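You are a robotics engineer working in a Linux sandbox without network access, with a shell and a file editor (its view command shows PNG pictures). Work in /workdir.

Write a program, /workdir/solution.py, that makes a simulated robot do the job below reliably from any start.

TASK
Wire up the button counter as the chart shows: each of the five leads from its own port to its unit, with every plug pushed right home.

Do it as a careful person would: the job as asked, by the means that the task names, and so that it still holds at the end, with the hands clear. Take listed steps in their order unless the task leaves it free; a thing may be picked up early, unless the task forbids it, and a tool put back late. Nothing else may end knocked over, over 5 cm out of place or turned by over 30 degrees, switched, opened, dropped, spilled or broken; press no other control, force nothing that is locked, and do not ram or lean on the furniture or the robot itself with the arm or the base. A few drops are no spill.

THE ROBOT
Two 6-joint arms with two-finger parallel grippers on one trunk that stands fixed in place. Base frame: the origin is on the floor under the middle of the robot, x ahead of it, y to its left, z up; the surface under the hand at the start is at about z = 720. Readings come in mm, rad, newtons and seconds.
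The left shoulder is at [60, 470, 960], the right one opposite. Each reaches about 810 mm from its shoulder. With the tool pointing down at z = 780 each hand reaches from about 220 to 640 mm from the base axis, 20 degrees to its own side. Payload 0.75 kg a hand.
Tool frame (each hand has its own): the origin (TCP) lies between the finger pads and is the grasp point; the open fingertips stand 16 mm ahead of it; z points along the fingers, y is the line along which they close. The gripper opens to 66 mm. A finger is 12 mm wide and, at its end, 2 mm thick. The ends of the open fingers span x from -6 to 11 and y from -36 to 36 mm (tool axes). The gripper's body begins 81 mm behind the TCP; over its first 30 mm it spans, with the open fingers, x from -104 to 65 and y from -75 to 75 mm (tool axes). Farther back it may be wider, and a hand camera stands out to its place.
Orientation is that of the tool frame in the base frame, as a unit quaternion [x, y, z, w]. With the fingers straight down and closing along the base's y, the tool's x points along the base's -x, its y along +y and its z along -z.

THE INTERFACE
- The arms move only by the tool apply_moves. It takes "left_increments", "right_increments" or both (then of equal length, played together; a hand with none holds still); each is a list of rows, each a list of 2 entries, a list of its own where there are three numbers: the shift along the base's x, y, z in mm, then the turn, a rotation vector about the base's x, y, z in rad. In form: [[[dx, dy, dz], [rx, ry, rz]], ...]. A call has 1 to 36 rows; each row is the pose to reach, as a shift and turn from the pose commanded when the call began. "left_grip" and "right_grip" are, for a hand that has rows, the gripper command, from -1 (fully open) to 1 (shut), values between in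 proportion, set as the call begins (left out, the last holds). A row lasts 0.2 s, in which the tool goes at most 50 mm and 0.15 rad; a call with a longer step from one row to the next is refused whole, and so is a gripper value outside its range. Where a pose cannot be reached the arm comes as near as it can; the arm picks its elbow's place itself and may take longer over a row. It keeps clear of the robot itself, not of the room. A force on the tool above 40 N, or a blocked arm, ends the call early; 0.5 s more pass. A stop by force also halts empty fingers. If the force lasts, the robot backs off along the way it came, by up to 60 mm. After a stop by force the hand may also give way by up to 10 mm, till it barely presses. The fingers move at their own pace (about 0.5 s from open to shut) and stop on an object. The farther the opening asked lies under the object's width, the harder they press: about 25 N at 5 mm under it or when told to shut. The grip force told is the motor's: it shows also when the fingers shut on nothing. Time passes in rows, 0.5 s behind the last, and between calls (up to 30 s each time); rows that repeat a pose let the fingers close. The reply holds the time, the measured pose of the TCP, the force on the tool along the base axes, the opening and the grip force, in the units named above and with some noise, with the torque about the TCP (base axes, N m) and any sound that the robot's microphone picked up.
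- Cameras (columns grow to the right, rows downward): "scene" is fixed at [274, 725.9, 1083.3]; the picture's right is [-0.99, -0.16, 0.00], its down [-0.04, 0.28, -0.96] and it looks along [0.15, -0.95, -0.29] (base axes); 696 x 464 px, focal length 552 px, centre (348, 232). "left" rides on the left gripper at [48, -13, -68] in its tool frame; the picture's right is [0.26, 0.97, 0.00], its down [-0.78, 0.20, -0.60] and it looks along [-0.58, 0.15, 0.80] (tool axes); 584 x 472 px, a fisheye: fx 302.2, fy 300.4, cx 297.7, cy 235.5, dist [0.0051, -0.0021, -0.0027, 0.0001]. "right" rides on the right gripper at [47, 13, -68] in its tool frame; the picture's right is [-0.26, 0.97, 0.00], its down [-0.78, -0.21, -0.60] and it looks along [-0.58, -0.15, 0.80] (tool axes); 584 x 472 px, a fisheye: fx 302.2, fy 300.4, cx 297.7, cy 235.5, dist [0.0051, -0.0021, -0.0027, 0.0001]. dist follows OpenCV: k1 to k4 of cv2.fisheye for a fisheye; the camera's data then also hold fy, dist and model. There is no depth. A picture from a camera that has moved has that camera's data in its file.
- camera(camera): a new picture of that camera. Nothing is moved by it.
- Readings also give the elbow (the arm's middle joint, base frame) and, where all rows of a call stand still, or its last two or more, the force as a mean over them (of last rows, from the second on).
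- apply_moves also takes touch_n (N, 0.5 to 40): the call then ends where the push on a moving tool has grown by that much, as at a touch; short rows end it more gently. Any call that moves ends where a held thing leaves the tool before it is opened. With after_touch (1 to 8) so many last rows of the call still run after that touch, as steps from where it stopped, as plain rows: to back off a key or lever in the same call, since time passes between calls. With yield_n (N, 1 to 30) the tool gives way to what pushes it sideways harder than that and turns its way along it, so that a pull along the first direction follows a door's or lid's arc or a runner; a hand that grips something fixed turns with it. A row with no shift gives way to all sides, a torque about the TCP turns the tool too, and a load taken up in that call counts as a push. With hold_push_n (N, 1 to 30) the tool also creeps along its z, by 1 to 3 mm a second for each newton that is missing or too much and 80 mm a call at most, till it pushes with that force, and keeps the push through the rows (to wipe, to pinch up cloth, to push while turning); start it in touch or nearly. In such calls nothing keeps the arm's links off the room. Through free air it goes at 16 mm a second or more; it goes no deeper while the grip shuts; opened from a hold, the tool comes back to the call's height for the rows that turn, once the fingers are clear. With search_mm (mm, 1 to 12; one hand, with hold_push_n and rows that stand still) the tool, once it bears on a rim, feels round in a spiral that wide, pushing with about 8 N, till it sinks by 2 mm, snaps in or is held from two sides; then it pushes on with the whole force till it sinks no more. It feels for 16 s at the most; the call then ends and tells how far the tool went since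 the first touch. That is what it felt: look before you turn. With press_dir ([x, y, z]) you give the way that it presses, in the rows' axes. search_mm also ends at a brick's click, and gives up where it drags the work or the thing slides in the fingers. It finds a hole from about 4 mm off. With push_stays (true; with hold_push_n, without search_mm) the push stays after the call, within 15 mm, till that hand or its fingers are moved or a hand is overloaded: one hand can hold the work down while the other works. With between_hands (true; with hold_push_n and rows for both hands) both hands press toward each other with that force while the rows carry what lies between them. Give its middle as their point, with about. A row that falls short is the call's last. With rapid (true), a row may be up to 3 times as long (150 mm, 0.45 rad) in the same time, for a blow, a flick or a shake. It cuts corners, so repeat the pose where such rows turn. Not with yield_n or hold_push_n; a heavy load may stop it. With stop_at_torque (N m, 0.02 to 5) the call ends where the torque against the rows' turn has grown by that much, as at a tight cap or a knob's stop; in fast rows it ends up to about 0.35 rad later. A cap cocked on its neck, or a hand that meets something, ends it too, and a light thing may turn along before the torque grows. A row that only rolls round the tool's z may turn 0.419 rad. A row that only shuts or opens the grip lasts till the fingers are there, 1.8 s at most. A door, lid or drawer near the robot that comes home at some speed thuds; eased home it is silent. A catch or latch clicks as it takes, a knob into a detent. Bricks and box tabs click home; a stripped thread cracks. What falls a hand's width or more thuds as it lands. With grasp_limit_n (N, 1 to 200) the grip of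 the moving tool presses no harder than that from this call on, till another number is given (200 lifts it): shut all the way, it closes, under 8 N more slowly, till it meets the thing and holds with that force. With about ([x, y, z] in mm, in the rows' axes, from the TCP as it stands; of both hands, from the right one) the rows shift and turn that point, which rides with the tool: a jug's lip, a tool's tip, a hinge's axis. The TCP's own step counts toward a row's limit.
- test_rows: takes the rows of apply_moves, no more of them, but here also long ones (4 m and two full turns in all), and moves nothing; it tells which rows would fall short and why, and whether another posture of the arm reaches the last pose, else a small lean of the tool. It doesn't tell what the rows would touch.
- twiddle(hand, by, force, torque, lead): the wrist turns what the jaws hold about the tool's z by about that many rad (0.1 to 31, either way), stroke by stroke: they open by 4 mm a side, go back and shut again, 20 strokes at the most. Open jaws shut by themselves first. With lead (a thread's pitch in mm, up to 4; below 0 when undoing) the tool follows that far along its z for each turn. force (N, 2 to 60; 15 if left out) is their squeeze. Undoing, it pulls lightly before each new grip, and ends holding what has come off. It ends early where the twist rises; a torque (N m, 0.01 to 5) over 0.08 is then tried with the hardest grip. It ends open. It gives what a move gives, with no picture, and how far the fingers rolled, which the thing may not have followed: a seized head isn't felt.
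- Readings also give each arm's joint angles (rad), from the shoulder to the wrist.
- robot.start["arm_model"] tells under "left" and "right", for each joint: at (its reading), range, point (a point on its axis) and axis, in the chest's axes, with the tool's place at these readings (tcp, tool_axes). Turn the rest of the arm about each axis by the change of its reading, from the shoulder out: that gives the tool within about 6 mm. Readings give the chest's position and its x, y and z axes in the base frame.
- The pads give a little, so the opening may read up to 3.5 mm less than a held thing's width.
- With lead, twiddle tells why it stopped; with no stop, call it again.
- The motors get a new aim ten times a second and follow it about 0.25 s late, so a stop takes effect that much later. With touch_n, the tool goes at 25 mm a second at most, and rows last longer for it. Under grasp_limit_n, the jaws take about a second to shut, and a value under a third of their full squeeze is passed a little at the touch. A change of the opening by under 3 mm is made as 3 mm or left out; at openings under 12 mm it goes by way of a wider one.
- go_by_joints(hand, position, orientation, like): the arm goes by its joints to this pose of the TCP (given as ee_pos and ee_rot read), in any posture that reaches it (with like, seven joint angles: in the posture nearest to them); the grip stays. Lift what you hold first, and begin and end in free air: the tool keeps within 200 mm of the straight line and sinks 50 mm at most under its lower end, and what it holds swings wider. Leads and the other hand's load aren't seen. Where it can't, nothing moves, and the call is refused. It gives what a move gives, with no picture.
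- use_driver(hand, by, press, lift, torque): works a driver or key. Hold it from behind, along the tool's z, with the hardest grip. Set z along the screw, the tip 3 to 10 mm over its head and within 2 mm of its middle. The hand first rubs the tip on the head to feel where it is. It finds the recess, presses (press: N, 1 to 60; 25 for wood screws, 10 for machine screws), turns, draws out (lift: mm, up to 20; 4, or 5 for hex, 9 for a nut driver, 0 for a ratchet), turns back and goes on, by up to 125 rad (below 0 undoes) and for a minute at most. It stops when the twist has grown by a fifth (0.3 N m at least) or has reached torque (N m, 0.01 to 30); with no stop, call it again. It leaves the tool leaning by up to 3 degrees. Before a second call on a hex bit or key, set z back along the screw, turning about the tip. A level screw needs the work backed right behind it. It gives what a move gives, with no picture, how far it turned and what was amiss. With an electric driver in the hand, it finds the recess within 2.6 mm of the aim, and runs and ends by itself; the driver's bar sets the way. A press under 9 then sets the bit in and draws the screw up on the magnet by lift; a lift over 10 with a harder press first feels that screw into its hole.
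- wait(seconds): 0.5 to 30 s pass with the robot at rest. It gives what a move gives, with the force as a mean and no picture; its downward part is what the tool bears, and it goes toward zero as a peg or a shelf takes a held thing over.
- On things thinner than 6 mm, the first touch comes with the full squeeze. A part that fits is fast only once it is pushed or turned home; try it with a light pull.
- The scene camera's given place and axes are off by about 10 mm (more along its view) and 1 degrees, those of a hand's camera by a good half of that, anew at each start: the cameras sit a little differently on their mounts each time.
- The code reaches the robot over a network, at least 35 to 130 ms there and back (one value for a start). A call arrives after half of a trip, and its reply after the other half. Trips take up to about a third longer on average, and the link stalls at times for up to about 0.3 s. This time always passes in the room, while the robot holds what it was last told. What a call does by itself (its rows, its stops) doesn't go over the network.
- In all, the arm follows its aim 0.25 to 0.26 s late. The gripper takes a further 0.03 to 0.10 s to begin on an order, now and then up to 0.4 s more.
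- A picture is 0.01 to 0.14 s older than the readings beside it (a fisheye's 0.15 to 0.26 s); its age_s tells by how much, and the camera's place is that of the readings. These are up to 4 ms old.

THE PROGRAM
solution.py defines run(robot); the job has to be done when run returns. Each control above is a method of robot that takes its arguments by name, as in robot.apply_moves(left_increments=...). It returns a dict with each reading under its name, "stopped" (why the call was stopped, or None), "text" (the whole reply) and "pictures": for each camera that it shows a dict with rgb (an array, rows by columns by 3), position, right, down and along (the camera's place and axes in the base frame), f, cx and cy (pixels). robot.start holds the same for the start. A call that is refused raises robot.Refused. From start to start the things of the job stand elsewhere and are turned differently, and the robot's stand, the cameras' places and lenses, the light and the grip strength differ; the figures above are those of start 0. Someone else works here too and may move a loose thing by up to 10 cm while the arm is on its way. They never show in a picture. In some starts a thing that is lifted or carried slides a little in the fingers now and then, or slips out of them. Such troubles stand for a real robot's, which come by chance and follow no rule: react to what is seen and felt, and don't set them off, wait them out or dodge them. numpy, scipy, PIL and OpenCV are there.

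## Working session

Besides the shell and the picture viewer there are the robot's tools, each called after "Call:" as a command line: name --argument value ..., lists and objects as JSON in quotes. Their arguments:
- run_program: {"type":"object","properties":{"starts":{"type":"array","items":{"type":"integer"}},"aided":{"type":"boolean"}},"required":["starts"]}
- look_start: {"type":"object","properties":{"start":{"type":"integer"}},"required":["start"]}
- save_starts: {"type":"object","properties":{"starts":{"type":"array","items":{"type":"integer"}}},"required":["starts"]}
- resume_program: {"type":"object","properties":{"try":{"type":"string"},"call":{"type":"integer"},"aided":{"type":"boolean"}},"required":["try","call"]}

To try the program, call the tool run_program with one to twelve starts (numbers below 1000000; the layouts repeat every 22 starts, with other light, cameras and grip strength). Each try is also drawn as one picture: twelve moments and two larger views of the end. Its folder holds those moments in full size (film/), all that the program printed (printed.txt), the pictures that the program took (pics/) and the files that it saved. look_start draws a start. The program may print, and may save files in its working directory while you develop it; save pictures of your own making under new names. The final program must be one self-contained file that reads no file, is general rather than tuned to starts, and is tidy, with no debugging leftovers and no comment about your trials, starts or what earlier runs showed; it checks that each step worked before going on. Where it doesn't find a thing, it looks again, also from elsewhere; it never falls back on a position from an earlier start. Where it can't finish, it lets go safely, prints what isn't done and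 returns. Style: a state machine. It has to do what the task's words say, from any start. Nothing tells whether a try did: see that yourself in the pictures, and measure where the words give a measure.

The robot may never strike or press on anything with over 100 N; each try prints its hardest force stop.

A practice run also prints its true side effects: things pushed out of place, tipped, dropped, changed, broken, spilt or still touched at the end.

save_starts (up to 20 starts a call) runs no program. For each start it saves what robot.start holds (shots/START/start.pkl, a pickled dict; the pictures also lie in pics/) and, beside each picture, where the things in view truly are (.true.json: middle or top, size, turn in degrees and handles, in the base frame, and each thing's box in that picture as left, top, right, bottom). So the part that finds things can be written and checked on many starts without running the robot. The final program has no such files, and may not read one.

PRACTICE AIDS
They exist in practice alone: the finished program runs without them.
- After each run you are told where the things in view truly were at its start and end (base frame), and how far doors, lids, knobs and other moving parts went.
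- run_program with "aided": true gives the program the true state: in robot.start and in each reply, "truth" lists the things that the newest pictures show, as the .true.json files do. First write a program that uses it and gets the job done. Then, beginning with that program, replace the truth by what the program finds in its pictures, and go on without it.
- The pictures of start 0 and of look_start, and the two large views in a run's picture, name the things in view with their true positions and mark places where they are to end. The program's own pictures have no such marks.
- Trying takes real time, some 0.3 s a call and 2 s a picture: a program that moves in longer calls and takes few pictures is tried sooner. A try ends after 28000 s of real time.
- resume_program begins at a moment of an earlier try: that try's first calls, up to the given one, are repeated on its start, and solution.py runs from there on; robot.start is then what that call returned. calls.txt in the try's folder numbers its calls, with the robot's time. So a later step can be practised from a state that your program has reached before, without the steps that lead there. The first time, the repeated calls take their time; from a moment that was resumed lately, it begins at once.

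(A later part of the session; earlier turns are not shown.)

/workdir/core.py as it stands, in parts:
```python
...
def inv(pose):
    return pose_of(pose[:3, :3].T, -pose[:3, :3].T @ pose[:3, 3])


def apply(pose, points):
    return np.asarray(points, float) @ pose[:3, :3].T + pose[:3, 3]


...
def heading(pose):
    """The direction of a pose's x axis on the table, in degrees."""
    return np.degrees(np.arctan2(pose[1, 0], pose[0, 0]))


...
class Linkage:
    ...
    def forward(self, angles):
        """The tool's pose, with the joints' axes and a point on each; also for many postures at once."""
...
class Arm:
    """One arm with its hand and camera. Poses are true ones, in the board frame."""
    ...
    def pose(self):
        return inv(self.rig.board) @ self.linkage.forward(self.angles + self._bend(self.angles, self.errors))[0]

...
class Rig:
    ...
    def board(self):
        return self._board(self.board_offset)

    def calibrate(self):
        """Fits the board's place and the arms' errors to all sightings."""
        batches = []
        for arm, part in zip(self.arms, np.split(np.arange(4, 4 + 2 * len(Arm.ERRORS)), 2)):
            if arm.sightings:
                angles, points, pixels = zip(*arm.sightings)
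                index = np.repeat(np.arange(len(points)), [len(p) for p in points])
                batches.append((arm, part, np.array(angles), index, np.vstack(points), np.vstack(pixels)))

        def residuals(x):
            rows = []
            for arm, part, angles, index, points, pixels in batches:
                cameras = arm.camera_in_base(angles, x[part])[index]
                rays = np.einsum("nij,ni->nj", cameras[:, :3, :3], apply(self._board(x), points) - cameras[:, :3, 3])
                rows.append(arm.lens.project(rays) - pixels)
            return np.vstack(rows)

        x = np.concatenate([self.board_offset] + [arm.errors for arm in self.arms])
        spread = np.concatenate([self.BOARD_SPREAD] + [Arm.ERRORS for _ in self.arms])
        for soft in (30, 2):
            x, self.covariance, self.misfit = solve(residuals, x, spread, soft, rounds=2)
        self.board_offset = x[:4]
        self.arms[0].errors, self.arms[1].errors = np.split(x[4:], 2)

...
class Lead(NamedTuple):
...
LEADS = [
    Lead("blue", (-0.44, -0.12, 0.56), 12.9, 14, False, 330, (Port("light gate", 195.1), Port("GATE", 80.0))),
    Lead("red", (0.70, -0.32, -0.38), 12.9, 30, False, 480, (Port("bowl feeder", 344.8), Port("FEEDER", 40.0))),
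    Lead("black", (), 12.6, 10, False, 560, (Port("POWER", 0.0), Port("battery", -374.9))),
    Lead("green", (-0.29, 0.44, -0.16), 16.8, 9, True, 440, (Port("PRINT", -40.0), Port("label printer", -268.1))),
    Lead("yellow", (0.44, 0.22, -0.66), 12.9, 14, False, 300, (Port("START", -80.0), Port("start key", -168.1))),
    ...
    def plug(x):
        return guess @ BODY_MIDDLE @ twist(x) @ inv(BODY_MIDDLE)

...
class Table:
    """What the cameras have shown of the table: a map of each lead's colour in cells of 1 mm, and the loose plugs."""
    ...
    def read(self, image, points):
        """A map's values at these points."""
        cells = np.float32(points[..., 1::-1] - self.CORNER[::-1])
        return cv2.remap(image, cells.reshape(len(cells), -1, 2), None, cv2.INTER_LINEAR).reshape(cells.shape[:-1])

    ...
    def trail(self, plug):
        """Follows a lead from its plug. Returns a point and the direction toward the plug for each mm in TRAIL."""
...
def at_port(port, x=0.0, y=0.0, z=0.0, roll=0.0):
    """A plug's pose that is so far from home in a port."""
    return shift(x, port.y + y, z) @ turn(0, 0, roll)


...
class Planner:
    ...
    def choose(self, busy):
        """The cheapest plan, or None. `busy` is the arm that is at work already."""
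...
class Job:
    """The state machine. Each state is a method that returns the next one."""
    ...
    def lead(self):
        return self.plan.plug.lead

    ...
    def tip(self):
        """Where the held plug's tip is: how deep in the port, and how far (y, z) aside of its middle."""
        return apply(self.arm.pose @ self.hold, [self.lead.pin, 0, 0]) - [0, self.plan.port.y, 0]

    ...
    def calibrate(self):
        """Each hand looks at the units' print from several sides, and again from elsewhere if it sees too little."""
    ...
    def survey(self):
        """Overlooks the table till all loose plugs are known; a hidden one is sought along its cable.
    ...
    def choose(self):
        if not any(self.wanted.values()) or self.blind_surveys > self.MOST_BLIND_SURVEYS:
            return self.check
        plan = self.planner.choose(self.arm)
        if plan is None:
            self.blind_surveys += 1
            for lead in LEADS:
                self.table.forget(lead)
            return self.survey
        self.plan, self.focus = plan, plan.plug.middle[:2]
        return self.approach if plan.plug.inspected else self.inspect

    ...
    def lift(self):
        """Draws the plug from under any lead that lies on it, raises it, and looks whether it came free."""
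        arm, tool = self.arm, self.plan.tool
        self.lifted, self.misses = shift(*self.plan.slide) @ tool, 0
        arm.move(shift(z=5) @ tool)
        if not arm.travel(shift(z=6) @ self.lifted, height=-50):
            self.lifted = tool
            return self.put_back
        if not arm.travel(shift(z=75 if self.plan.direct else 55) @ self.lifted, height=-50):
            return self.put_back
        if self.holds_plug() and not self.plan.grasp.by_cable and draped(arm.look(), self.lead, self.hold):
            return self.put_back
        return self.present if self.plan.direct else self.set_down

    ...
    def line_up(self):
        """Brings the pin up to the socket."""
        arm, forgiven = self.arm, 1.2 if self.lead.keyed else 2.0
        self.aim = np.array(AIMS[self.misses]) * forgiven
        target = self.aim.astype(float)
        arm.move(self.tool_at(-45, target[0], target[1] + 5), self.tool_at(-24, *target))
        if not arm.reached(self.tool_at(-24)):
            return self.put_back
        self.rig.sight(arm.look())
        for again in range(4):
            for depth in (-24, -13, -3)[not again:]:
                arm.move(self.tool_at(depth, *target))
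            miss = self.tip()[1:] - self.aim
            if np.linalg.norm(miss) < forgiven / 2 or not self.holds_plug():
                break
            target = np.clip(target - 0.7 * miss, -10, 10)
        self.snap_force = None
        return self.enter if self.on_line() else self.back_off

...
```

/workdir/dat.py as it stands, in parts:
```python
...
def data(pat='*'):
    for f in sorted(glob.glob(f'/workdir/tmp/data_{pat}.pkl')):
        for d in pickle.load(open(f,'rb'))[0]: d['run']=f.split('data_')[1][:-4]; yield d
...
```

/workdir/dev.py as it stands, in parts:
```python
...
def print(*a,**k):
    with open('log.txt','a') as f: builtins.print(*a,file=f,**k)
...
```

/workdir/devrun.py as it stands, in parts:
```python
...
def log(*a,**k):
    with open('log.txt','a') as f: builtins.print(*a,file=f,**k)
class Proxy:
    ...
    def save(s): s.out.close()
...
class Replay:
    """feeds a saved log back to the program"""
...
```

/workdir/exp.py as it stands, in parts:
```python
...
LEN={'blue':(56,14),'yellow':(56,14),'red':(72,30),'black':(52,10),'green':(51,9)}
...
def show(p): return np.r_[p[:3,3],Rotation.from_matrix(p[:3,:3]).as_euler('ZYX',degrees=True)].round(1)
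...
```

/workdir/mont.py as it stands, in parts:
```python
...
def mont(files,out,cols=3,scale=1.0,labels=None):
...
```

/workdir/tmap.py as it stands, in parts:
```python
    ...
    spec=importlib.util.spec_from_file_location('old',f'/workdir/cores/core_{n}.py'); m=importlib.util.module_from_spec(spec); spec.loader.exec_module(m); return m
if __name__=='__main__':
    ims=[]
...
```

```bash
cd /workdir && cat > devsol.py <<'E'
"""development wrapper: runs core.Job with logging against the truth (when aided)"""
import sys; sys.path.insert(0,'/workdir')
import core
from exp import *
from core import *
STATES='calibrate survey choose inspect approach grasp lift present line_up enter push back_off release reseat set_down put_back recover check'.split()
def run(robot,Base=Job,most=1500):
    r=Proxy(robot); t0=time.process_time(); w0=time.time(); B=open('brief.txt','w')
    def brief(t): B.write(t); B.flush()
    class J(Base):
        def O(s):
            b=s.rig.board[:3,3]; return np.array([496.7+50*round((b[0]-497)/50),50*round(b[1]/50),765.5])
        def true(s,lead,P):
            L,pin=LEN[lead.colour]; c=apply(P,[pin-L/2,0,0])
            T=[(np.array(t['centre'])-s.O(),t['yaw']+90,90-t['tilt']) for t in r.truth if t['name']==lead.colour+' plug']
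            return c,(min(T,key=lambda t:np.linalg.norm(t[0]-c)) if T else (c*np.nan,np.nan,np.nan))
        def err(s,lead,P):
            c,(m,yaw,pitch)=s.true(lead,P); d=show(P)
            return np.r_[c-m,(d[3]-yaw+180)%360-180,d[4]-pitch].round(1)
        def held(s): return s.err(s.lead,s.arm.pose@s.hold)
        def press(s,force,still=False,*a):
            out=super().press(force,still,*a); h=s.arm.reply.get('heard') or ''; st=s.arm.reply['stopped'] or ''
            log('      F %d%s'%(force,'s' if still else 'w'),s.tip().round(1),'err',s.held(),s.arm.force,h,st[30:60])
            brief(' %d:%.0f%s'%(force,out,'*' if h else '!' if st else '')); return out
        def seated(s):
            g=super().seated(); e=s.err(s.lead,at_port(s.plan.port)); t='None' if g is None else '%.1f'%-g[0,3]
            log('      gap',s.plan.port.name,t,g is None or round(heading(g),1),'true',e); brief(' gap%s/%s'%(t,e[0])); return g
    def wrap(name):
        f=getattr(Base,name)
        def g(s,*a):
            n=r.n; out=f(s,*a); p=s.plan; x=''; to=getattr(out,'__name__',None)
            if name=='calibrate': x=(s.rig.board[:3,3],[len(a.sightings) for a in s.rig.arms],float(np.median(s.rig.misfit).round(2)))
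            if name=='survey': x=' '.join('%s(%d,%d,%d)%s%s'%(g.lead.colour[:3],*g.middle[:2],heading(g.pose),'' if g.fitted else '?','!' if np.abs(s.err(g.lead,g.pose)[:3]).max()>8 else '') for g in s.table.plugs)
            if name=='choose' and to in('inspect','approach'):
                x='%s %s %.2f %s %s %s %s slide %s err %s'%(p.plug.lead.colour,show(p.plug.pose).round().astype(int).tolist(),p.plug.score,p.arm.side,tuple(p.grasp),p.port.name,'direct' if p.direct else 'move',p.slide[:2].round(),s.err(p.plug.lead,p.plug.pose).tolist())
                if to=='approach': brief('\n%4d %s(%d,%d,%d)%s %s%s%s%s:'%(n,p.plug.lead.colour[:3],*p.plug.middle[:2],heading(p.plug.pose),'' if p.plug.fitted else '?',p.arm.side[0],str(tuple(p.grasp)).replace(' ','').replace(',0,0,0.7',''),'s%d'%np.linalg.norm(p.slide) if np.linalg.norm(p.slide)>21 else '','>'+p.port.name[:7] if p.direct else ' move'))
                else: brief(' i')
            if name in('grasp','present') and s.hold is not None and s.arm.squeeze>5: x='w %.1f/%d err %s roll %d pads %s'%(s.arm.width,s.arm.squeeze,s.held(),s.roll,apply(inv(s.hold),[3,0,14]).round(1))
            if name in('set_down','put_back','recover','reseat','back_off'): brief(' '+name.upper())
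            if (name,to) in(('grasp','survey'),('approach','survey'),('inspect','survey'),('choose','survey')): brief(' %s-FAIL'%name.upper())
            if (name,to)==('choose','check'): brief('\n%4d check'%n)
            log('%4d %-8s'%(n,name),'->',to,x)
            if r.n>most: log('too many calls'); return None
            return out
        g.__name__=name; setattr(J,name,g)
    for name in STATES: wrap(name)
    j=J(r); run0=Arm._run; held0=core.fit_held; grip0=Arm.grip; draped0=core.draped
    def _run(a,path,lags,*x,**k):
        ok=run0(a,path,lags,*x,**k); miss=np.linalg.norm((a.linkage.forward(path[-1])[0]-a.linkage.forward(a.angles)[0])[:3,3])
        reach=[l for l in a.reply['text'].split('\n') if 'out of reach' in l]; st=a.reply['stopped'] or ''
        if not ok or miss>9 or a.reply.get('heard') or reach: log('      call',r.n,'miss %.1f'%miss,show(a.pose)[:3],a.force,a.reply.get('heard') or '',st[:80],reach[0][-90:] if reach else '')
        if st or reach: brief(' <%d %s>'%(r.n,'force' if 'force on' in st else 'blocked' if 'blocked' in st else 'reach' if reach else st[:40]))
        return ok
    def held(*a):
        h=held0(*a); log('      held share %.2f'%h[1],'moved',show(inv(a[2])@h[0])); brief(' h'+('%.2f'%h[1])[1:]); return h
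    def grip(a,o):
        ok=grip0(a,o)
        if o==0: log('      shut',a.width,a.squeeze); brief(' w%.1f'%a.width)
        return ok
    def draped(*a):
        d=draped0(*a)
        if d: log('      draped',r.n); brief(' DRAPED%d'%r.n)
        return d
    Arm._run=_run; core.fit_held=held; Arm.grip=grip; core.draped=draped
    try: j.run()
    except Exception: log(traceback.format_exc()); brief('\n'+traceback.format_exc()[-400:])
    Arm._run=run0; core.fit_held=held0; Arm.grip=grip0; core.draped=draped0
    t='END calls %d cpu %.0f wall %.0f missing %s'%(r.n,time.process_time()-t0,time.time()-w0,[p.name for l in LEADS for p in l.ports if p not in j.seatings or not j.seatings[p].home]); log(t); brief('\n'+t+'\n'); r.save()
E
cat > brief.py <<'E'
import sys
for d in sys.argv[1:]: print('==',d,open(d+'/brief.txt').read().rstrip())
E
cat > toff.py <<'E'
"""offline: the new planner on the first survey of old runs"""
import sys,time; from devrun import *; from core import *; from exp import show; from mont import mont
ims=[]
for run in sys.argv[1:]:
    r=Replay(run); j=Job(r); j.calibrate()
    try: j.survey()
    except AssertionError as e: print('diverged',e)
    t=time.time(); p=j.planner.choose(j.arm); print(run,r.n,len(j.table.plugs),p.plug.lead.colour,p.plug.middle,p.port.name,p.arm.side,p.grasp,p.slide,p.direct,'%.1fs'%(time.time()-t))
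    im=np.full(Table.SIZE+(3,),255.)
    for l,c in zip(LEADS,[(255,0,0),(0,0,255),(0,0,0),(0,200,0),(0,220,255)]): m=j.table.unshaded[l][...,None]; im=im*(1-m)+m*c
    im=np.ascontiguousarray(im.astype(np.uint8))
    for g in j.table.plugs:
        pts,_=j.table.trail(g)
        for q in pts[::8]: cv2.circle(im,tuple(int(v) for v in (q-Table.CORNER)[::-1]),1,(255,0,255),-1)
    cv2.circle(im,tuple(int(v) for v in (p.spot[:2,3]-Table.CORNER)[::-1]),14,(255,0,255),2)
    ims.append(im[::-1,::-1].copy())
mont(ims,'tmp/m.png',2,0.8)
E
time python3 toff.py 024_start0 024_start1 024_start2 024_start4 024_start7 024_start8
```

```text
024_start0 33 10 yellow [-36.   -13.86 -39.96] START right Grasp(back=15, lean=18, roll=-10, flip=0, clear=0.7) [0. 0. 0.] True 0.7s
024_start1 39 10 yellow [-88.08  48.31 -39.52] START right Grasp(back=15, lean=18, roll=-10, flip=0, clear=0.7) [  3.59 -19.67   0.  ] True 0.7s
024_start2 33 10 red [ -86.68 -152.26  -39.98] FEEDER right Grasp(back=15, lean=18, roll=0, flip=0, clear=0.7) [-6.07 19.06  0.  ] True 0.6s
024_start4 33 10 yellow [-31.28  23.34 -39.87] START right Grasp(back=15, lean=18, roll=-18, flip=0, clear=0.7) [ -0.45 -19.99   0.  ] True 0.5s
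024_start7 33 10 yellow [-71.47  39.26 -39.82] START right Grasp(back=15, lean=18, roll=-10, flip=0, clear=0.7) [  5.6 -19.2   0. ] True 1.0s
024_start8 33 10 yellow [-44.21  -3.32 -39.6 ] START right Grasp(back=15, lean=18, roll=-10, flip=0, clear=0.7) [ -1.02 -19.97   0.  ] True 0.6s
real	1m31.013s
user	1m35.330s
sys	0m1.325s
```

View /workdir/tmp/m.png

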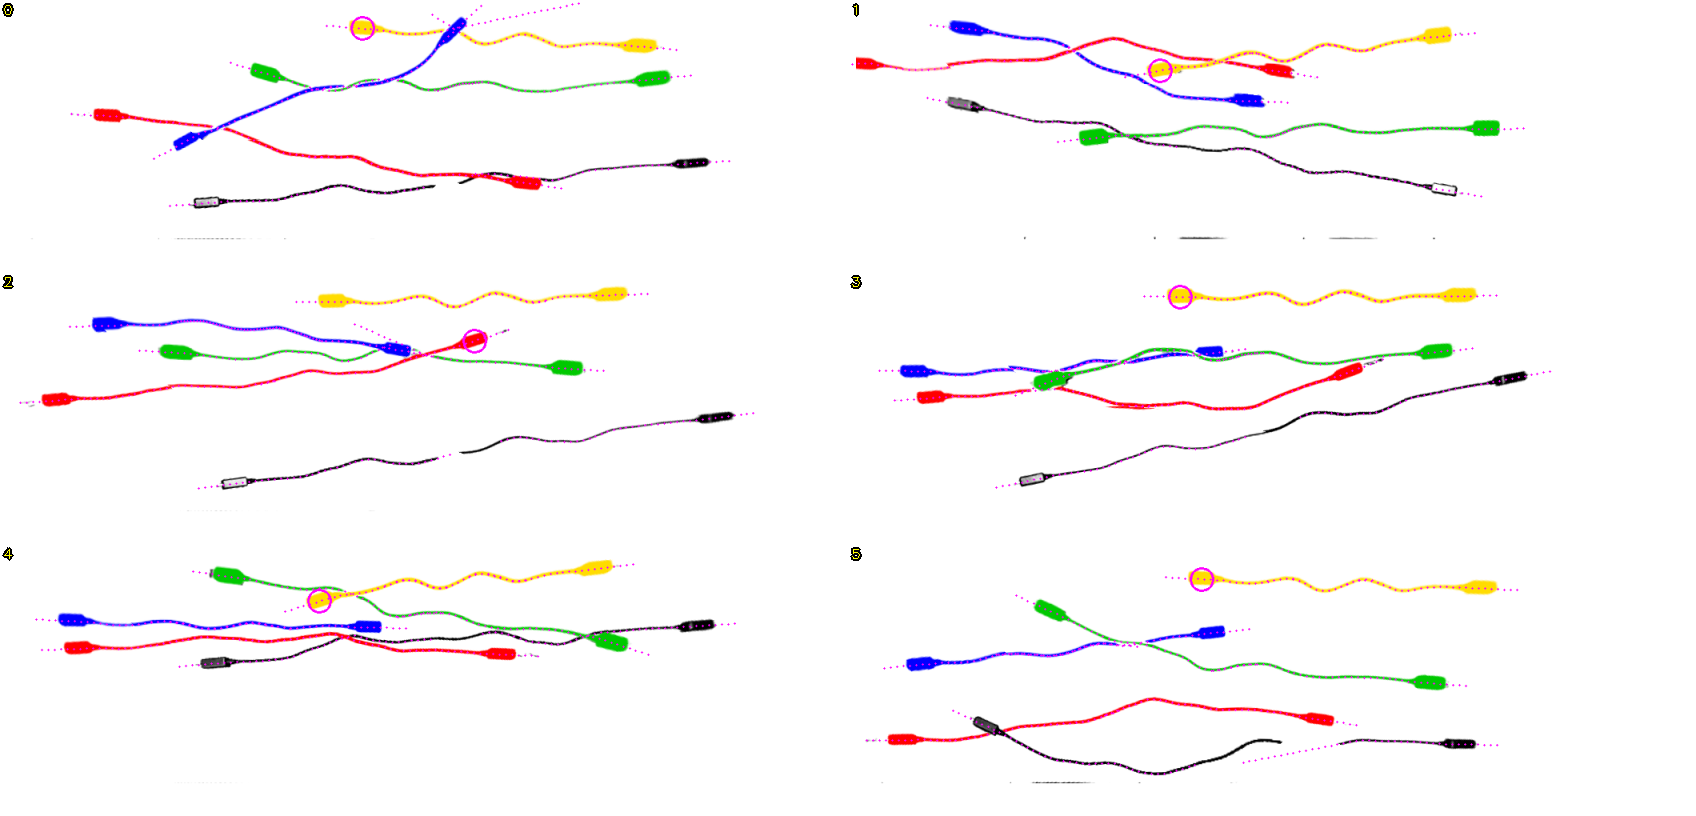

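```bash
cd /workdir && cat solution.py && cp core.py cores/core_025.py
```

```text
import sys; sys.path.insert(0,'/workdir')
from devsol import run
```

Call:
run_program --starts '[0,1,2,6,7,10]' --aided true

```text
start 0: the program ran to its end; ended at 820 s after 524 calls; force stops 1, the hardest at 40 N; side effects: none; picture: runs/025_start0/film.png
truly, at the start (base frame, mm): blue lead middle [433.0, -66.0, 726.0]; blue plug middle [369.0, 107.0, 726.0], turned 52.0 degrees; blue plug middle [509.0, -228.0, 730.0], turned 171.0 degrees; red lead middle [358.0, -56.0, 723.0]; red plug middle [401.0, 214.0, 726.0], turned -2.0 degrees; red plug middle [318.0, -327.0, 728.0], turned 174.0 degrees; black lead middle [318.0, -223.0, 722.0]; black plug middle [293.0, 79.0, 726.0], turned 5.0 degrees; black plug middle [343.0, -526.0, 726.0], turned -175.0 degrees; green lead middle [442.0, -233.0, 723.0]; green plug middle [456.0, 8.0, 726.0], turned -16.0 degrees; green plug middle [449.0, -476.0, 726.0], turned -174.0 degrees; yellow lead middle [502.0, -287.0, 722.0]; yellow plug middle [513.0, -111.0, 726.0], turned -4.0 degrees; yellow plug middle [490.0, -462.0, 726.0], turned 176.0 degrees; new sieve middle [387.0, 390.0, 733.0], turned -90.0 degrees
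truly, at the end (base frame, mm): blue lead middle [484.0, -14.0, 751.0]; blue plug middle [533.0, 95.0, 766.0], turned 90.0 degrees; blue plug middle [533.0, -21.0, 766.0], turned -90.0 degrees; red lead middle [453.0, 53.0, 739.0]; red plug middle [541.0, 245.0, 766.0], turned -90.0 degrees; red plug middle [541.0, -60.0, 766.0], turned -90.0 degrees; black lead middle [443.0, -250.0, 736.0]; black plug middle [531.0, -100.0, 766.0], turned -90.0 degrees; black plug middle [531.0, -475.0, 766.0], turned -90.0 degrees; green lead middle [457.0, -208.0, 740.0]; green plug middle [530.0, -139.0, 766.0], turned -93.0 degrees; green plug middle [530.0, -368.0, 766.0], turned -90.0 degrees; yellow lead middle [477.0, -166.0, 755.0]; yellow plug middle [533.0, -180.0, 766.0], turned -91.0 degrees; new sieve middle [387.0, 390.0, 733.0], turned -90.0 degrees; cracked sieve middle [457.0, 600.0, 801.0], turned -90.0 degrees
All five leads are plugged in.

start 1: the program ran to its end; ended at 689 s after 447 calls; force stops 0; side effects: none; picture: runs/025_start1/film.png
truly, at the start (base frame, mm): blue lead middle [460.0, 15.0, 722.0]; blue plug middle [507.0, 194.0, 726.0], turned -6.0 degrees; blue plug middle [417.0, -164.0, 726.0], turned 178.0 degrees; red lead middle [472.0, 60.0, 723.0]; red plug middle [466.0, 332.0, 726.0], turned -3.0 degrees; red plug middle [453.0, -209.0, 726.0], turned 171.0 degrees; black lead middle [359.0, -104.0, 722.0]; black plug middle [411.0, 195.0, 726.0], turned -10.0 degrees; black plug middle [306.0, -404.0, 726.0], turned 170.0 degrees; green lead middle [381.0, -212.0, 723.0]; green plug middle [370.0, 31.0, 727.0], turned 6.0 degrees; green plug middle [383.0, -455.0, 726.0], turned -180.0 degrees; yellow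 lead middle [479.0, -223.0, 724.0]; yellow plug middle [455.0, -49.0, 726.0], turned 10.0 degrees; yellow plug middle [499.0, -398.0, 726.0], turned -173.0 degrees; new sieve middle [387.0, 390.0, 733.0], turned -90.0 degrees
truly, at the end (base frame, mm): blue lead middle [438.0, 45.0, 746.0]; blue plug middle [533.0, 95.0, 766.0], turned -90.0 degrees; blue plug middle [533.0, -20.0, 766.0], turned -90.0 degrees; red lead middle [454.0, 45.0, 751.0]; red plug middle [541.0, 245.0, 766.0], turned -90.0 degrees; red plug middle [541.0, -60.0, 766.0], turned -90.0 degrees; black lead middle [406.0, -275.0, 735.0]; black plug middle [530.0, -100.0, 766.0], turned -90.0 degrees; black plug middle [530.0, -475.0, 766.0], turned -91.0 degrees; green lead middle [426.0, -223.0, 740.0]; green plug middle [530.0, -139.0, 765.0], turned -92.0 degrees; green plug middle [530.0, -368.0, 766.0], turned -91.0 degrees; yellow lead middle [443.0, -195.0, 761.0]; yellow plug middle [533.0, -180.0, 766.0], turned -91.0 degrees; yellow plug middle [533.0, -268.0, 766.0], turned -90.0 degrees; new sieve middle [387.0, 390.0, 733.0], turned -90.0 degrees
All five leads are plugged in.

start 2: the program ran to its end; ended at 933 s after 629 calls; force stops 0; side effects: none; picture: runs/025_start2/film.png
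truly, at the start (base frame, mm): blue lead middle [474.0, 24.0, 723.0]; blue plug middle [481.0, 210.0, 726.0], turned 3.0 degrees; blue plug middle [447.0, -159.0, 729.0], turned 171.0 degrees; red lead middle [414.0, 7.0, 723.0]; red plug middle [386.0, 280.0, 726.0], turned 5.0 degrees; red plug middle [463.0, -261.0, 726.0], turned -162.0 degrees; black lead middle [323.0, -254.0, 722.0]; black plug middle [283.0, 47.0, 726.0], turned 8.0 degrees; black plug middle [364.0, -555.0, 726.0], turned -172.0 degrees; green lead middle [441.0, -126.0, 722.0]; green plug middle [445.0, 117.0, 726.0], turned -4.0 degrees; green plug middle [426.0, -368.0, 726.0], turned 175.0 degrees; yellow lead middle [514.0, -250.0, 722.0]; yellow plug middle [509.0, -74.0, 726.0], turned 1.0 degrees; yellow plug middle [518.0, -426.0, 726.0], turned -179.0 degrees; new sieve middle [387.0, 390.0, 733.0], turned -90.0 degrees
truly, at the end (base frame, mm): blue lead middle [437.0, 28.0, 746.0]; blue plug middle [533.0, 95.0, 766.0], turned 155.0 degrees; blue plug middle [533.0, -20.0, 766.0], turned -89.0 degrees; red lead middle [414.0, 99.0, 740.0]; red plug middle [541.0, 245.0, 766.0], turned -90.0 degrees; red plug middle [541.0, -60.0, 766.0], turned -90.0 degrees; black lead middle [425.0, -275.0, 734.0]; black plug middle [531.0, -100.0, 766.0], turned -91.0 degrees; black plug middle [530.0, -475.0, 765.0], turned -91.0 degrees; green lead middle [413.0, -253.0, 740.0]; green plug middle [530.0, -140.0, 767.0], turned -90.0 degrees; green plug middle [530.0, -368.0, 765.0], turned -90.0 degrees; yellow lead middle [439.0, -219.0, 744.0]; yellow plug middle [533.0, -180.0, 766.0], turned -90.0 degrees; yellow plug middle [533.0, -268.0, 766.0], turned -90.0 degrees; new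 sieve middle [387.0, 390.0, 733.0], turned -90.0 degrees
All five leads are plugged in.

start 6: the program ran to its end; ended at 649 s after 415 calls; force stops 0; side effects: none; picture: runs/025_start6/film.png
truly, at the start (base frame, mm): blue lead middle [457.0, -119.0, 722.0]; blue plug middle [476.0, 66.0, 726.0], turned -8.0 degrees; blue plug middle [453.0, -304.0, 726.0], turned -180.0 degrees; red lead middle [420.0, -199.0, 722.0]; red plug middle [409.0, 75.0, 726.0], turned 2.0 degrees; red plug middle [432.0, -472.0, 726.0], turned -178.0 degrees; black lead middle [350.0, -139.0, 722.0]; black plug middle [378.0, 163.0, 726.0], turned -5.0 degrees; black plug middle [322.0, -442.0, 726.0], turned 175.0 degrees; green lead middle [367.0, -292.0, 722.0]; green plug middle [386.0, -50.0, 726.0], turned -5.0 degrees; green plug middle [347.0, -535.0, 726.0], turned 175.0 degrees; yellow lead middle [488.0, -340.0, 722.0]; yellow plug middle [488.0, -164.0, 726.0], turned 0.0 degrees; yellow plug middle [489.0, -516.0, 726.0], turned -180.0 degrees; new sieve middle [387.0, 340.0, 733.0], turned -90.0 degrees
truly, at the end (base frame, mm): blue lead middle [477.0, -68.0, 754.0]; blue plug middle [533.0, 45.0, 766.0], turned -88.0 degrees; blue plug middle [533.0, -70.0, 766.0], turned -90.0 degrees; red lead middle [420.0, 25.0, 740.0]; red plug middle [541.0, 195.0, 766.0], turned -94.0 degrees; red plug middle [541.0, -110.0, 766.0], turned -90.0 degrees; black lead middle [403.0, -336.0, 737.0]; black plug middle [531.0, -150.0, 766.0], turned -90.0 degrees; black plug middle [531.0, -525.0, 766.0], turned -90.0 degrees; green lead middle [458.0, -274.0, 751.0]; green plug middle [530.0, -189.0, 766.0], turned -92.0 degrees; green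 plug middle [530.0, -419.0, 766.0], turned -88.0 degrees; yellow lead middle [471.0, -221.0, 756.0]; yellow plug middle [533.0, -229.0, 766.0], turned -91.0 degrees; yellow plug middle [533.0, -318.0, 766.0], turned -91.0 degrees; new sieve middle [387.0, 340.0, 733.0], turned -90.0 degrees
All five leads are plugged in.

start 7: the program ran to its end; ended at 846 s after 533 calls; force stops 0; side effects: none; picture: runs/025_start7/film.png
truly, at the start (base frame, mm): blue lead middle [447.0, 65.0, 722.0]; blue plug middle [451.0, 251.0, 726.0], turned -1.0 degrees; blue plug middle [443.0, -121.0, 726.0], turned 178.0 degrees; red lead middle [423.0, -22.0, 723.0]; red plug middle [416.0, 251.0, 726.0], turned 3.0 degrees; red plug middle [408.0, -295.0, 726.0], turned 177.0 degrees; black lead middle [427.0, -228.0, 722.0]; black plug middle [398.0, 73.0, 726.0], turned 5.0 degrees; black plug middle [444.0, -530.0, 726.0], turned -176.0 degrees; green lead middle [465.0, -183.0, 723.0]; green plug middle [507.0, 56.0, 726.0], turned -7.0 degrees; green plug middle [423.0, -422.0, 726.0], turned 166.0 degrees; yellow lead middle [501.0, -230.0, 723.0]; yellow plug middle [475.0, -56.0, 727.0], turned 14.0 degrees; yellow plug middle [516.0, -405.0, 726.0], turned -174.0 degrees
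truly, at the end (base frame, mm): blue lead middle [456.0, 1.0, 744.0]; blue plug middle [533.0, 95.0, 766.0], turned -89.0 degrees; blue plug middle [533.0, -20.0, 766.0], turned -89.0 degrees; red lead middle [430.0, 65.0, 738.0]; red plug middle [541.0, 245.0, 766.0], turned -90.0 degrees; red plug middle [541.0, -60.0, 766.0], turned -90.0 degrees; black lead middle [426.0, -256.0, 734.0]; black plug middle [530.0, -100.0, 766.0], turned -91.0 degrees; black plug middle [530.0, -475.0, 766.0], turned -91.0 degrees; green lead middle [463.0, -199.0, 740.0]; green plug middle [530.0, -140.0, 767.0], turned -91.0 degrees; green plug middle [530.0, -368.0, 766.0], turned -91.0 degrees; yellow lead middle [438.0, -220.0, 746.0]; yellow plug middle [533.0, -180.0, 766.0], turned -90.0 degrees; yellow plug middle [533.0, -268.0, 766.0], turned -90.0 degrees; new sieve middle [387.0, 390.0, 733.0], turned -90.0 degrees
All five leads are plugged in.

start 10: the program ran to its end; ended at 2059 s after 1313 calls; force stops 1, the hardest at 45 N; side effects: none; picture: runs/025_start10/film.png
truly, at the start (base frame, mm): blue lead middle [395.0, 4.0, 722.0]; blue plug middle [412.0, 190.0, 726.0], turned -5.0 degrees; blue plug middle [377.0, -181.0, 726.0], turned 175.0 degrees; red lead middle [268.0, 30.0, 723.0]; red plug middle [235.0, 302.0, 726.0], turned 8.0 degrees; red plug middle [276.0, -242.0, 726.0], turned 171.0 degrees; black lead middle [299.0, -180.0, 724.0]; black plug middle [274.0, 120.0, 726.0], turned 9.0 degrees; black plug middle [341.0, -480.0, 726.0], turned -173.0 degrees; green lead middle [323.0, -82.0, 722.0]; green plug middle [357.0, 158.0, 726.0], turned -7.0 degrees; green plug middle [291.0, -323.0, 726.0], turned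 179.0 degrees; yellow lead middle [407.0, -203.0, 722.0]; yellow plug middle [442.0, -31.0, 726.0], turned -12.0 degrees; yellow plug middle [371.0, -375.0, 726.0], turned 168.0 degrees; new sieve middle [337.0, 440.0, 733.0], turned -90.0 degrees
truly, at the end (base frame, mm): blue lead middle [384.0, 83.0, 747.0]; blue plug middle [483.0, 145.0, 766.0], turned -148.0 degrees; blue plug middle [483.0, 30.0, 766.0], turned -90.0 degrees; red lead middle [277.0, -24.0, 710.0]; red plug middle [171.0, -22.0, 519.0], turned 108.0 degrees; red plug middle [491.0, -10.0, 766.0], turned -90.0 degrees; black lead middle [383.0, -207.0, 737.0]; black plug middle [480.0, -50.0, 765.0], turned -90.0 degrees; black plug middle [480.0, -425.0, 766.0], turned -90.0 degrees; green lead middle [401.0, -156.0, 741.0]; green plug middle [478.0, -88.0, 765.0], turned -96.0 degrees; green plug middle [480.0, -318.0, 765.0], turned -91.0 degrees; yellow lead middle [387.0, -174.0, 747.0]; yellow plug middle [483.0, -130.0, 766.0], turned -89.0 degrees; yellow plug middle [483.0, -218.0, 766.0], turned -90.0 degrees; new sieve middle [337.0, 440.0, 733.0], turned -90.0 degrees
Not pushed home: red lead at bowl feeder
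```

```bash
cd /workdir && python3 brief.py runs/025_* | cut -c1-260
```

```text
== runs/025_start0  i
  35 yel(-33,-12,86) r(15,18,-18,0,0.7)>START: w12.2 SET_DOWN
  54 yel(-142,0,101) r(15,18)>START: w12.0 h.91 4:2 7:4 8:7 10:9 13:14* 13:14 gap0.3/-0.3 i
  86 bla(-254,179,94) r(15,26)>POWER: w12.0 h.65 4:0 7:2 8:4 11:5 10:5 13:7 16:9* 16:9 gap-0.1/-0.3 i
 124 gre(-90,108,73) r(15,26)>PRINT: w15.9 h.91 4:1 7:2 8:2 11:4 14:5 10:5 13:5 16:8* 16:9 gap0.3/0.2 i
 160 red(-146,302,86) l(15,18)>bowl fe: w12.0 h.85 4:3 7:9 10:16 10:20 10:22 10:25 10:26 10:29 10:30* 10:31 gap-0.2/-0.3 i i
 205 gre(-110,-403,-104) r(15,18)>label p: w16.1 h.89 4:1 7:3 8:4 11:5 10:5 13:7 13:9* 13:9 gap0.5/0.2 i INSPECT-FAIL i
 248 blu(-89,-193,-69) r(15,26)>GATE: w10.8 h.71 4:2 7:5 10:10 10:13* 10:14 gap-0.7/-0.3 i INSPECT-FAIL i INSPECT-FAIL i
 289 bla(-207,-398,-78) r(15,18)>battery: w12.0 h.67 4:3 7:6 10:10* 10:11 gap-0.3/0.7 i INSPECT-FAIL i
 319 red(-173,-109,-106) r(11,18)>FEEDER: w12.0 h.80 4:3 7:8 10:15 10:20 10:21 10:23 10:25 10:27 10:29 10:31* 10:32 gap-0.2/-0.3 i
 356 blu(-182,134,161) l(15,11)>light g: w10.8 h.78 4:3 7:7 10:14* 10:14 gap-1.1/-0.3 i
 388 yel(-115,-157,-85) r(15,4,0,0,5.2) move: w12.0 DRAPED399 PUT_BACK i
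 411 yel(-114,-157,-77)? r(110,4,0,0,-0.3)s110 move: w3.0 <423 blocked> PUT_BACK
 430 yel(-101,-145,-76) r(15,18)>start k: w12.0 h.91 4:3 7:5 10:10 10:13* 10:15 gap-0.0/-0.3
 457 check gapNone/0.7 w12.0 RESEAT 10:11 13:11 13:12 gap-0.4/-0.3
 472 check gap3.4/3.2 w16.1 RESEAT 10:7 13:9 13:10 16:10 19:10 22:11 25:11 25:12 <488 force> 25:11! gap-0.1/0.2
 493 check gap-0.0/-0.3 gap-0.5/-0.3 gap0.2/0.2 gap0.0/-0.3 gap-0.4/-0.3 gap-1.7/-0.3 gap1.5/-0.3 w11.0 RESEAT 10:13 13:13 13:13 gap-0.3/-0.3
 521 check gap0.2/-0.3
END calls 524 cpu 63 wall 1362 missing []
== runs/025_start1  i
  41 yel(-89,49,100) r(15,18,-10,0,0.7)>START: w12.1 h.80 4:2 7:2 8:10 10:12 10:14 13:17* 13:18 gap-0.3/-0.3 i
  74 blu(-130,-62,-92) r(15,18)>GATE: w11.9 h.89 4:1 7:4 8:9 10:10 13:11 16:15* 16:15 gap-0.0/-0.3 i
 109 gre(-177,134,96) r(15,26) move: w16.0 SET_DOWN
 129 gre(-139,59,99) r(15,18)>PRINT: w15.8 h.96 4:2 7:4 8:5 10:5 13:6 16:8 19:9* 19:10 gap-0.7/0.2 i
 164 blu(-28,302,46) l(15,26,-10,0,0.7)>light g: w12.1 h.89 4:2 7:4 8:10 10:13 10:16* 10:16 gap0.3/-0.3 i i
 203 yel(-61,-303,-39) r(15,18)>start k: w11.9 h.78 4:3 7:6 10:11 10:14* 10:15 gap-0.1/-0.3 i
 232 gre(-170,-440,-86) r(15,18)>label p: w16.0 h.89 4:2 7:4 8:5 10:6 10:9* 10:10 gap-0.4/0.2 i i
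 273 bla(-240,-304,-99) r(15,11)>battery: w11.9 h.72 4:2 7:4 8:6 10:7 13:9 13:11* 13:11 gap-0.6/0.7 i
 306 bla(-174,145,82) r(15,26)>POWER: w11.9 h.65 4:2 7:5 10:10 10:12* 10:12 gap-1.1/0.7 i
 335 red(-89,-107,-80) r(11,18)>FEEDER: w11.9 h.89 4:2 7:5 10:14 10:21 10:27 10:31* 10:32 gap-0.2/-0.3 i
 375 red(-98,375,69) l(15,18)>bowl fe: w12.0 h.78 4:2 7:5 10:14 10:19 10:22 10:26 10:29* 10:30 gap0.3/-0.3
 411 check gap0.2/0.7 gap0.6/0.2 gap0.3/-0.3 gap0.2/-0.3 gap0.8/0.2 gap0.3/0.7 gap-0.1/-0.3 gap-0.0/-0.3 gap1.6/-0.3 w12.0 RESEAT 10:14 13:14 13:14 gap0.3/-0.3
 444 check gap0.2/-0.3
END calls 447 cpu 49 wall 996 missing []
== runs/025_start10  i
  47 blu(-119,-128,-96) r(15,26)>GATE: w11.9 h.74 4:3 7:7 10:14 10:15* 10:16 gap-0.2/-0.3 i
  86 yel(-54,17,78) r(15,18,-10,0,0.7)>START: w12.1 h.78 4:2 7:4 8:9 10:11 10:12 13:16* 13:16 gap0.4/-0.3 i
 120 red(-219,-183,-99) r(15,18)>FEEDER: w12.0 h.80 4:2 7:11 10:19 10:24 10:31* 10:32 gap-0.1/-0.3 i
 159 bla(-229,171,83) r(15,34,10,0,0.7)>POWER: w11.8 h.59 SET_DOWN i i
 184 bla(-239,99,61) r(15,11,18,0,0.7)>POWER: w12.4 h.52 SET_DOWN
 205 bla(-220,21,40) r(15,11,10,0,0.7)>POWER: w12.1 h.59 4:2 7:3 8:6 10:8 10:11* 10:11 gap-0.4/-0.3 i
 240 yel(-132,-336,-72) r(15,18)>start k: w11.9 h.78 4:2 7:4 8:9 10:14* 10:14 gapNone/-0.3 i
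 269 bla(-147,-449,-88) r(15,11)>battery: w12.0 h.67 4:2 7:3 8:5 10:7 10:9* 10:10 gap-0.1/0.7 i INSPECT-FAIL i i
 310 blu(-80,285,60) l(15,18)>light g: w11.0 h.65 4:2 7:7 10:12 10:15* 10:15 gap0.4/-0.3 i
 340 gre(-176,-274,-80) r(86,18,0,0,-0.3) move: w2.4 SET_DOWN i
 366 gre(-155,-262,-88) r(15,18) move: w15.8 SET_DOWN
 389 gre(-140,-241,-80) r(15,11)>label p: w15.8 h.83 4:2 7:3 8:5 10:5 13:6 16:8* 16:9 gap-0.2/0.2 i
 422 gre(-146,121,79) r(5,26) move: w16.0 DRAPED434 PUT_BACK
 440 gre(-147,122,80) r(50,18,0,0,-0.3)s51 move: w3.0 SET_DOWN
 458 gre(-202,27,77) r(15,18)>PRINT: w15.8 h.87 4:1 7:3 8:4 11:6 10:6 13:6 16:9* 16:10 gap-0.4/0.2 i INSPECT-FAIL i
 496 red(-274,224,88)? r(206,18,0,0,-0.3)s110 move: w0.0 GRASP-FAIL i
 509 red(-274,224,88)? r(230,18,0,0,-0.3)s109 move: w2.3 SET_DOWN i
 536 red(-288,220,109)? r(158,34,0,0,-0.3)s110 move: w0.0 GRASP-FAIL i CHOOSE-FAIL i
 554 red(-289,219,99) l(15,18,28,0,0.7) move: w0.0 GRASP-FAIL i INSPECT-FAIL i
 580 red(-282,-40,168)? r(50,18,0,0,-0.3)s109 move: w0.8 GRASP-FAIL i
 593 red(-282,-40,168)? r(50,18,0,0,-0.3)s110 move: w1.1 SET_DOWN CHOOSE-FAIL i
 641 red(-281,37,175)? r(50,18,0,0,-0.3)s109 move: w0.2 GRASP-FAIL i
 654 red(-281,37,175)? r(50,34,0,0,-0.3)s110 move: w0.0 GRASP-FAIL i
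 667 red(-281,37,175)? r(98,4,0,0,-0.3)s109 move: w0.0 GRASP-FAIL i
 680 red(-281,37,175)? r(50,18,0,0,-0.3)s110 move: w0.1 GRASP-FAIL i INSPECT-FAIL i
 709 red(-281,33,172)? r(50,18,0,0,-0.3)s110 move: w0.2 GRASP-FAIL i
 722 red(-281,33,172)? r(74,4,0,180,-0.3)s109 move: w0.1 GRASP-FAIL i
 735 red(-281,33,172)? r(74,4,0,180,-0.3)s110 move: w0.2 GRASP-FAIL i
 748 red(-281,33,172)? r(110,4,0,0,-0.3)s109 move: w0.0 GRASP-FAIL i
 762 red(-281,33,172)? r(50,34,0,0,-0.3)s110 move: w0.2 GRASP-FAIL i INSPECT-FAIL CHOOSE-FAIL i INSPECT-FAIL i INSPECT-FAIL i INSPECT-FAIL i CHOOSE-FAIL i
 871 red(-281,23,170)? r(134,18,0,180,-0.3)s110 move: w0.0 GRASP-FAIL i
 884 red(-281,23,170)? r(170,18,0,180,-0.3)s81 move: w1.4 <899 blocked> SET_DOWN PUT_BACK i
 922 red(-284,0,-146)? r(230,34,0,180,-0.3)s57 move: w3.4 <934 force> PUT_BACK i INSPECT-FAIL i
 972 red(-286,5,-139)? r(50,18,0,0,-0.3)s109 move: w0.7 GRASP-FAIL i
 985 red(-286,5,-139)? r(50,18,0,0,-0.3)s109 move: w1.0 GRASP-FAIL i
 998 red(-286,5,-139)? r(74,4,0,180,-0.3)s109 move: w1.0 GRASP-FAIL i
1025 red(-285,3,-143)? r(50,18,0,0,-0.3)s110 move: w1.0 GRASP-FAIL i
1038 red(-285,3,-143)? r(98,4,0,0,-0.3)s109 move: w0.6 GRASP-FAIL i
1051 red(-285,3,-143)? r(74,4,0,180,-0.3)s110 move: w0.8 GRASP-FAIL i
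1064 red(-285,3,-143)? r(50,18,0,0,-0.3)s110 move: w1.0 GRASP-FAIL i
1077 red(-285,3,-143)? r(98,4,0,0,-0.3)s109 move: w0.7 GRASP-FAIL i
1090 red(-285,3,-143)? r(122,18,0,180,-0.3)s109 move: w0.4 GRASP-FAIL i
1103 red(-285,3,-143)? r(74,4,0,180,-0.3)s110 move: w1.0 GRASP-FAIL i
1116 red(-285,3,-143)? r(146,18,0,180,-0.3)s100 move: w0.0 GRASP-FAIL i
1130 red(-285,3,-143)? r(170,34,0,180,-0.3)s89 move: w0.0 GRASP-FAIL i
1143 red(-285,3,-143)? r(98,18,0,180,-0.3)s109 move: w1.1 SET_DOWN i
1177 red(-282,31,-167)? r(74,4,0,180,-0.3)s110 move: w0.2 GRASP-FAIL i
1191 red(-282,31,-167)? r(98,18,0,180,-0.3)s110 move: w0.4 GRASP-FAIL i
1204 red(-282,31,-167)? r(50,18,0,0,-0.3)s109 move: w0.6 GRASP-FAIL i INSPECT-FAIL i
1234 red(-282,29,-165)? r(74,4,0,180,-0.3)s109 move: w0.7 GRASP-FAIL i
1247 red(-282,29,-165)? r(98,4,0,180,-0.3)s110 move: w0.1 GRASP-FAIL i
1260 red(-282,29,-165)? r(182,18,0,180,-0.3)s67 move: w0.0 GRASP-FAIL i INSPECT-FAIL i
1289 red(-282,29,-166)? r(122,18,0,180,-0.3)s109 move: w0.0 GRASP-FAIL i
1302 red(-282,29,-166)? r(206,18,0,180,-0.3)s45 move: APPROACH-FAIL i
1308 red(-282,29,-166)? r(230,18,0,180,-0.3) move: APPROACH-FAIL
END calls 1313 cpu 179 wall 2452 missing ['bowl feeder']
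== runs/025_start2  i
  35 red(-87,-153,-72) r(15,18)>FEEDER: w12.0 h.91 4:2 7:3 8:12 10:19 10:26 10:31* 10:32 gap-0.1/-0.3 i i
  76 blu(-100,-59,-98) r(11,18)>GATE: w12.0 h.80 4:2 7:2 8:9 10:12 10:14 10:16* 10:16 gap-0.2/-0.3 i
 120 yel(-29,-323,-88) r(15,18,18,0,0.7)>start k: w12.5 h.61 SET_DOWN
 145 yel(-81,-299,-99) r(15,11)>start k: w12.0 h.93 4:2 7:5 10:11 10:14* 10:15 gap-0.4/-0.3 i i
 178 yel(-48,64,41) r(50,18,0,0,-0.3)s40 move: w3.1 SET_DOWN
 196 yel(-146,47,66) r(15,18)>START: w12.0 h.87 4:2 7:4 8:9 10:11 10:11 13:14* 13:15 gap0.2/-0.3 i
 236 gre(-120,-270,-95) r(15,18)>label p: w16.1 h.93 4:2 7:4 8:5 10:6 10:6 13:9* 13:9 gap-0.6/0.2 i
 269 bla(-182,-456,-82) r(15,11)>battery: w12.0 h.67 4:3 7:4 8:6 10:7 13:10* 13:11 gap-0.4/0.7 i
 308 bla(-262,128,-81) r(11,11,10,0,0.7)>POWER: w12.0 h.48 4:-3 7:-1 8:-0 BACK_OFF h.46 4:-1 7:-0 8:-0 BACK_OFF h.48 4:-0 7:-0 8:-0 BACK_OFF h.50 4:-0 7:-0 8:0 BACK_OFF h.46 4:-0 7:-0 8:-0 BACK_OFF h.46 4:-3 7:-1 8:-0 BACK_OFF h.48 4:-1 7:-0 8:-0 BACK_OFF SET_
 453 bla(-212,3,-154) r(15,18)>POWER: w16.3 h.83 4:2 7:5 10:10* 10:12 gap-0.2/-0.3 i
 483 gre(-125,138,80) r(62,18,0,0,-0.3)s65 move: w2.9 SET_DOWN
 502 gre(-140,73,72) r(15,18)>PRINT: w16.1 h.89 4:2 7:4 8:4 11:8 10:8* 10:9 gap-0.6/0.2 i INSPECT-FAIL i
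 544 blu(-75,316,63) l(15,26)>light g: w11.0 h.70 4:2 7:5 10:8 10:12* 10:12 gap0.8/-0.3 i
 574 red(-172,394,55) l(15,18)s22>bowl fe: w12.0 h.87 4:1 7:8 10:16 10:20 10:25 10:29* 10:31 gap0.1/-0.3
 606 check gap0.5/0.7 gap0.5/0.2 gap-0.4/-0.3 gap0.2/-0.3 gap-0.8/0.2 gap-0.2/-0.3 gap-0.4/-0.3 gap-0.3/-0.3 gap0.4/-0.3 gap0.1/-0.3
END calls 629 cpu 62 wall 1451 missing []
== runs/025_start6  i
  35 red(-113,-312,-87) r(15,18)>FEEDER: w11.8 h.91 4:3 7:9 10:18 10:20 10:21 13:24 13:29 13:32* 13:32 gap-0.4/-0.3 i
  72 yel(-61,-17,90) r(15,11)>START: w11.8 h.89 4:2 7:5 10:10 10:13* 10:14 gap-0.3/-0.3 i
 110 gre(-199,-385,-94) r(15,11)>label p: w15.9 h.85 4:2 7:3 8:4 11:5 10:7 10:9* 10:9 gap-0.4/0.2 i
 149 gre(-159,118,83) r(15,18)>PRINT: w15.9 h.93 4:2 7:4 8:5 10:8* 10:9 gap-0.6/0.2 i
 178 blu(-92,-152,-89) r(15,18)>GATE: w11.8 h.85 4:1 7:4 8:9 10:12 10:14* 10:14 gap0.7/-0.3 i INSPECT-FAIL i
 218 yel(-172,-186,-78) r(15,18)>start k: w11.8 h.78 4:2 7:5 10:9 10:12* 10:13 gap-0.3/-0.3 i
 247 bla(-224,-292,-95) r(15,18)>battery: w11.8 h.57 4:-0 7:-0 8:-0 BACK_OFF h.72 4:1 7:3 8:5 10:7* 10:9 gap-0.2/-0.3 i i
 296 red(-130,340,80) l(15,18)>bowl fe: w10.8 h.70 4:3 7:9 10:17 10:23 10:28 10:32* 10:32 gap-0.6/-0.3 i
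 328 bla(-186,140,83) r(15,18)>POWER: w11.8 h.63 4:2 7:3 8:5 10:6 13:10* 13:11 gap-0.3/-0.3 i
 364 blu(-56,142,78) r(15,18,-10,0,0.7)>light g: w10.9 h.75 4:3 7:4 8:8 10:10 10:13* 10:14 gap0.0/-0.3
 393 check gap0.3/-0.3 gap0.7/0.2 gap-0.2/-0.3 gap-0.1/-0.3 gap0.0/0.2 gap-0.2/-0.3 gap0.0/-0.3 gap-0.3/-0.3 gap-0.0/-0.3 gap-0.2/-0.3
END calls 415 cpu 47 wall 958 missing []
== runs/025_start7  i
  35 yel(-71,41,104) r(15,18,-10,0,0.7)>START: w12.0 h.74 4:1 7:1 8:1 BACK_OFF h.76 4:1 7:5 10:9 10:10 13:12 16:15* 16:16 gap-0.1/-0.3 i
  83 bla(-148,174,95) r(15,34,-10,0,0.7)>POWER: w11.9 SET_DOWN i
 110 bla(-174,110,116) r(15,26)>POWER: w11.8 h.57 4:3 7:6 10:10* 10:11 gap-0.1/-0.3 i
 141 blu(-95,350,88) l(15,26)>light g: w11.8 h.83 4:1 7:2 8:8 10:13 10:15* 10:15 gap0.8/-0.3 i
 174 blu(-59,-26,-37) r(15,26,10,0,0.7)>GATE: w11.9 h.76 4:2 7:5 10:10 10:11 10:12 13:14* 13:15 gap-0.5/-0.3 i
 207 red(-130,337,93) l(15,18)>bowl fe: w11.8 h.85 4:3 7:8 10:17 10:20 10:22 10:25 10:26 10:29 10:31* 10:31 gap0.0/-0.3 i
 257 yel(-42,-312,-41) r(15,18)>start k: w11.8 h.76 4:3 7:6 10:10 10:13 10:14* 10:14 gap0.3/-0.3 i
 287 gre(-131,-323,-110) r(11,11)>label p: w15.8 h.85 4:1 7:2 8:4 11:7 10:9* 10:9 gap-0.2/0.2 i
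 320 bla(-107,-423,-86) r(15,11)>battery: w11.8 h.65 4:1 7:3 8:5 10:6 13:8 13:9* 13:10 gap0.0/-0.3 i
 351 red(-165,-113,-106) r(134,18,0,180,-0.3)s130 move: w2.0 <364 stopped in row 3 (right hand): the held > PUT_BACK RECOVER i
 375 red(-146,-87,-101)? l(182,18,0,0,-0.3)s109 move: w2.0 SET_DOWN i
 398 red(-111,27,-56) l(74,18,0,0,-0.3)s72 move: w1.7 SET_DOWN
 417 red(-202,36,-40) r(15,18)>FEEDER: w11.8 h.74 4:1 7:2 8:10 10:18 10:22 10:26 10:30* 10:31 gap-0.1/-0.3 i
 455 gre(-43,138,70) l(15,4,-18,0,0.7) move: w16.7 SET_DOWN i
 475 gre(-201,112,120) r(15,18)>PRINT: w15.8 h.76 4:2 7:3 8:4 11:9* 10:9 gap-0.5/0.2
 511 check gap0.0/0.7 gap0.0/0.2 gap0.6/-0.3 gap-0.1/-0.3 gap0.2/0.2 gap0.1/0.7 gap-0.1/-0.3 gap0.0/-0.3 gap0.4/-0.3 gap0.3/-0.3
END calls 533 cpu 62 wall 1283 missing []
```

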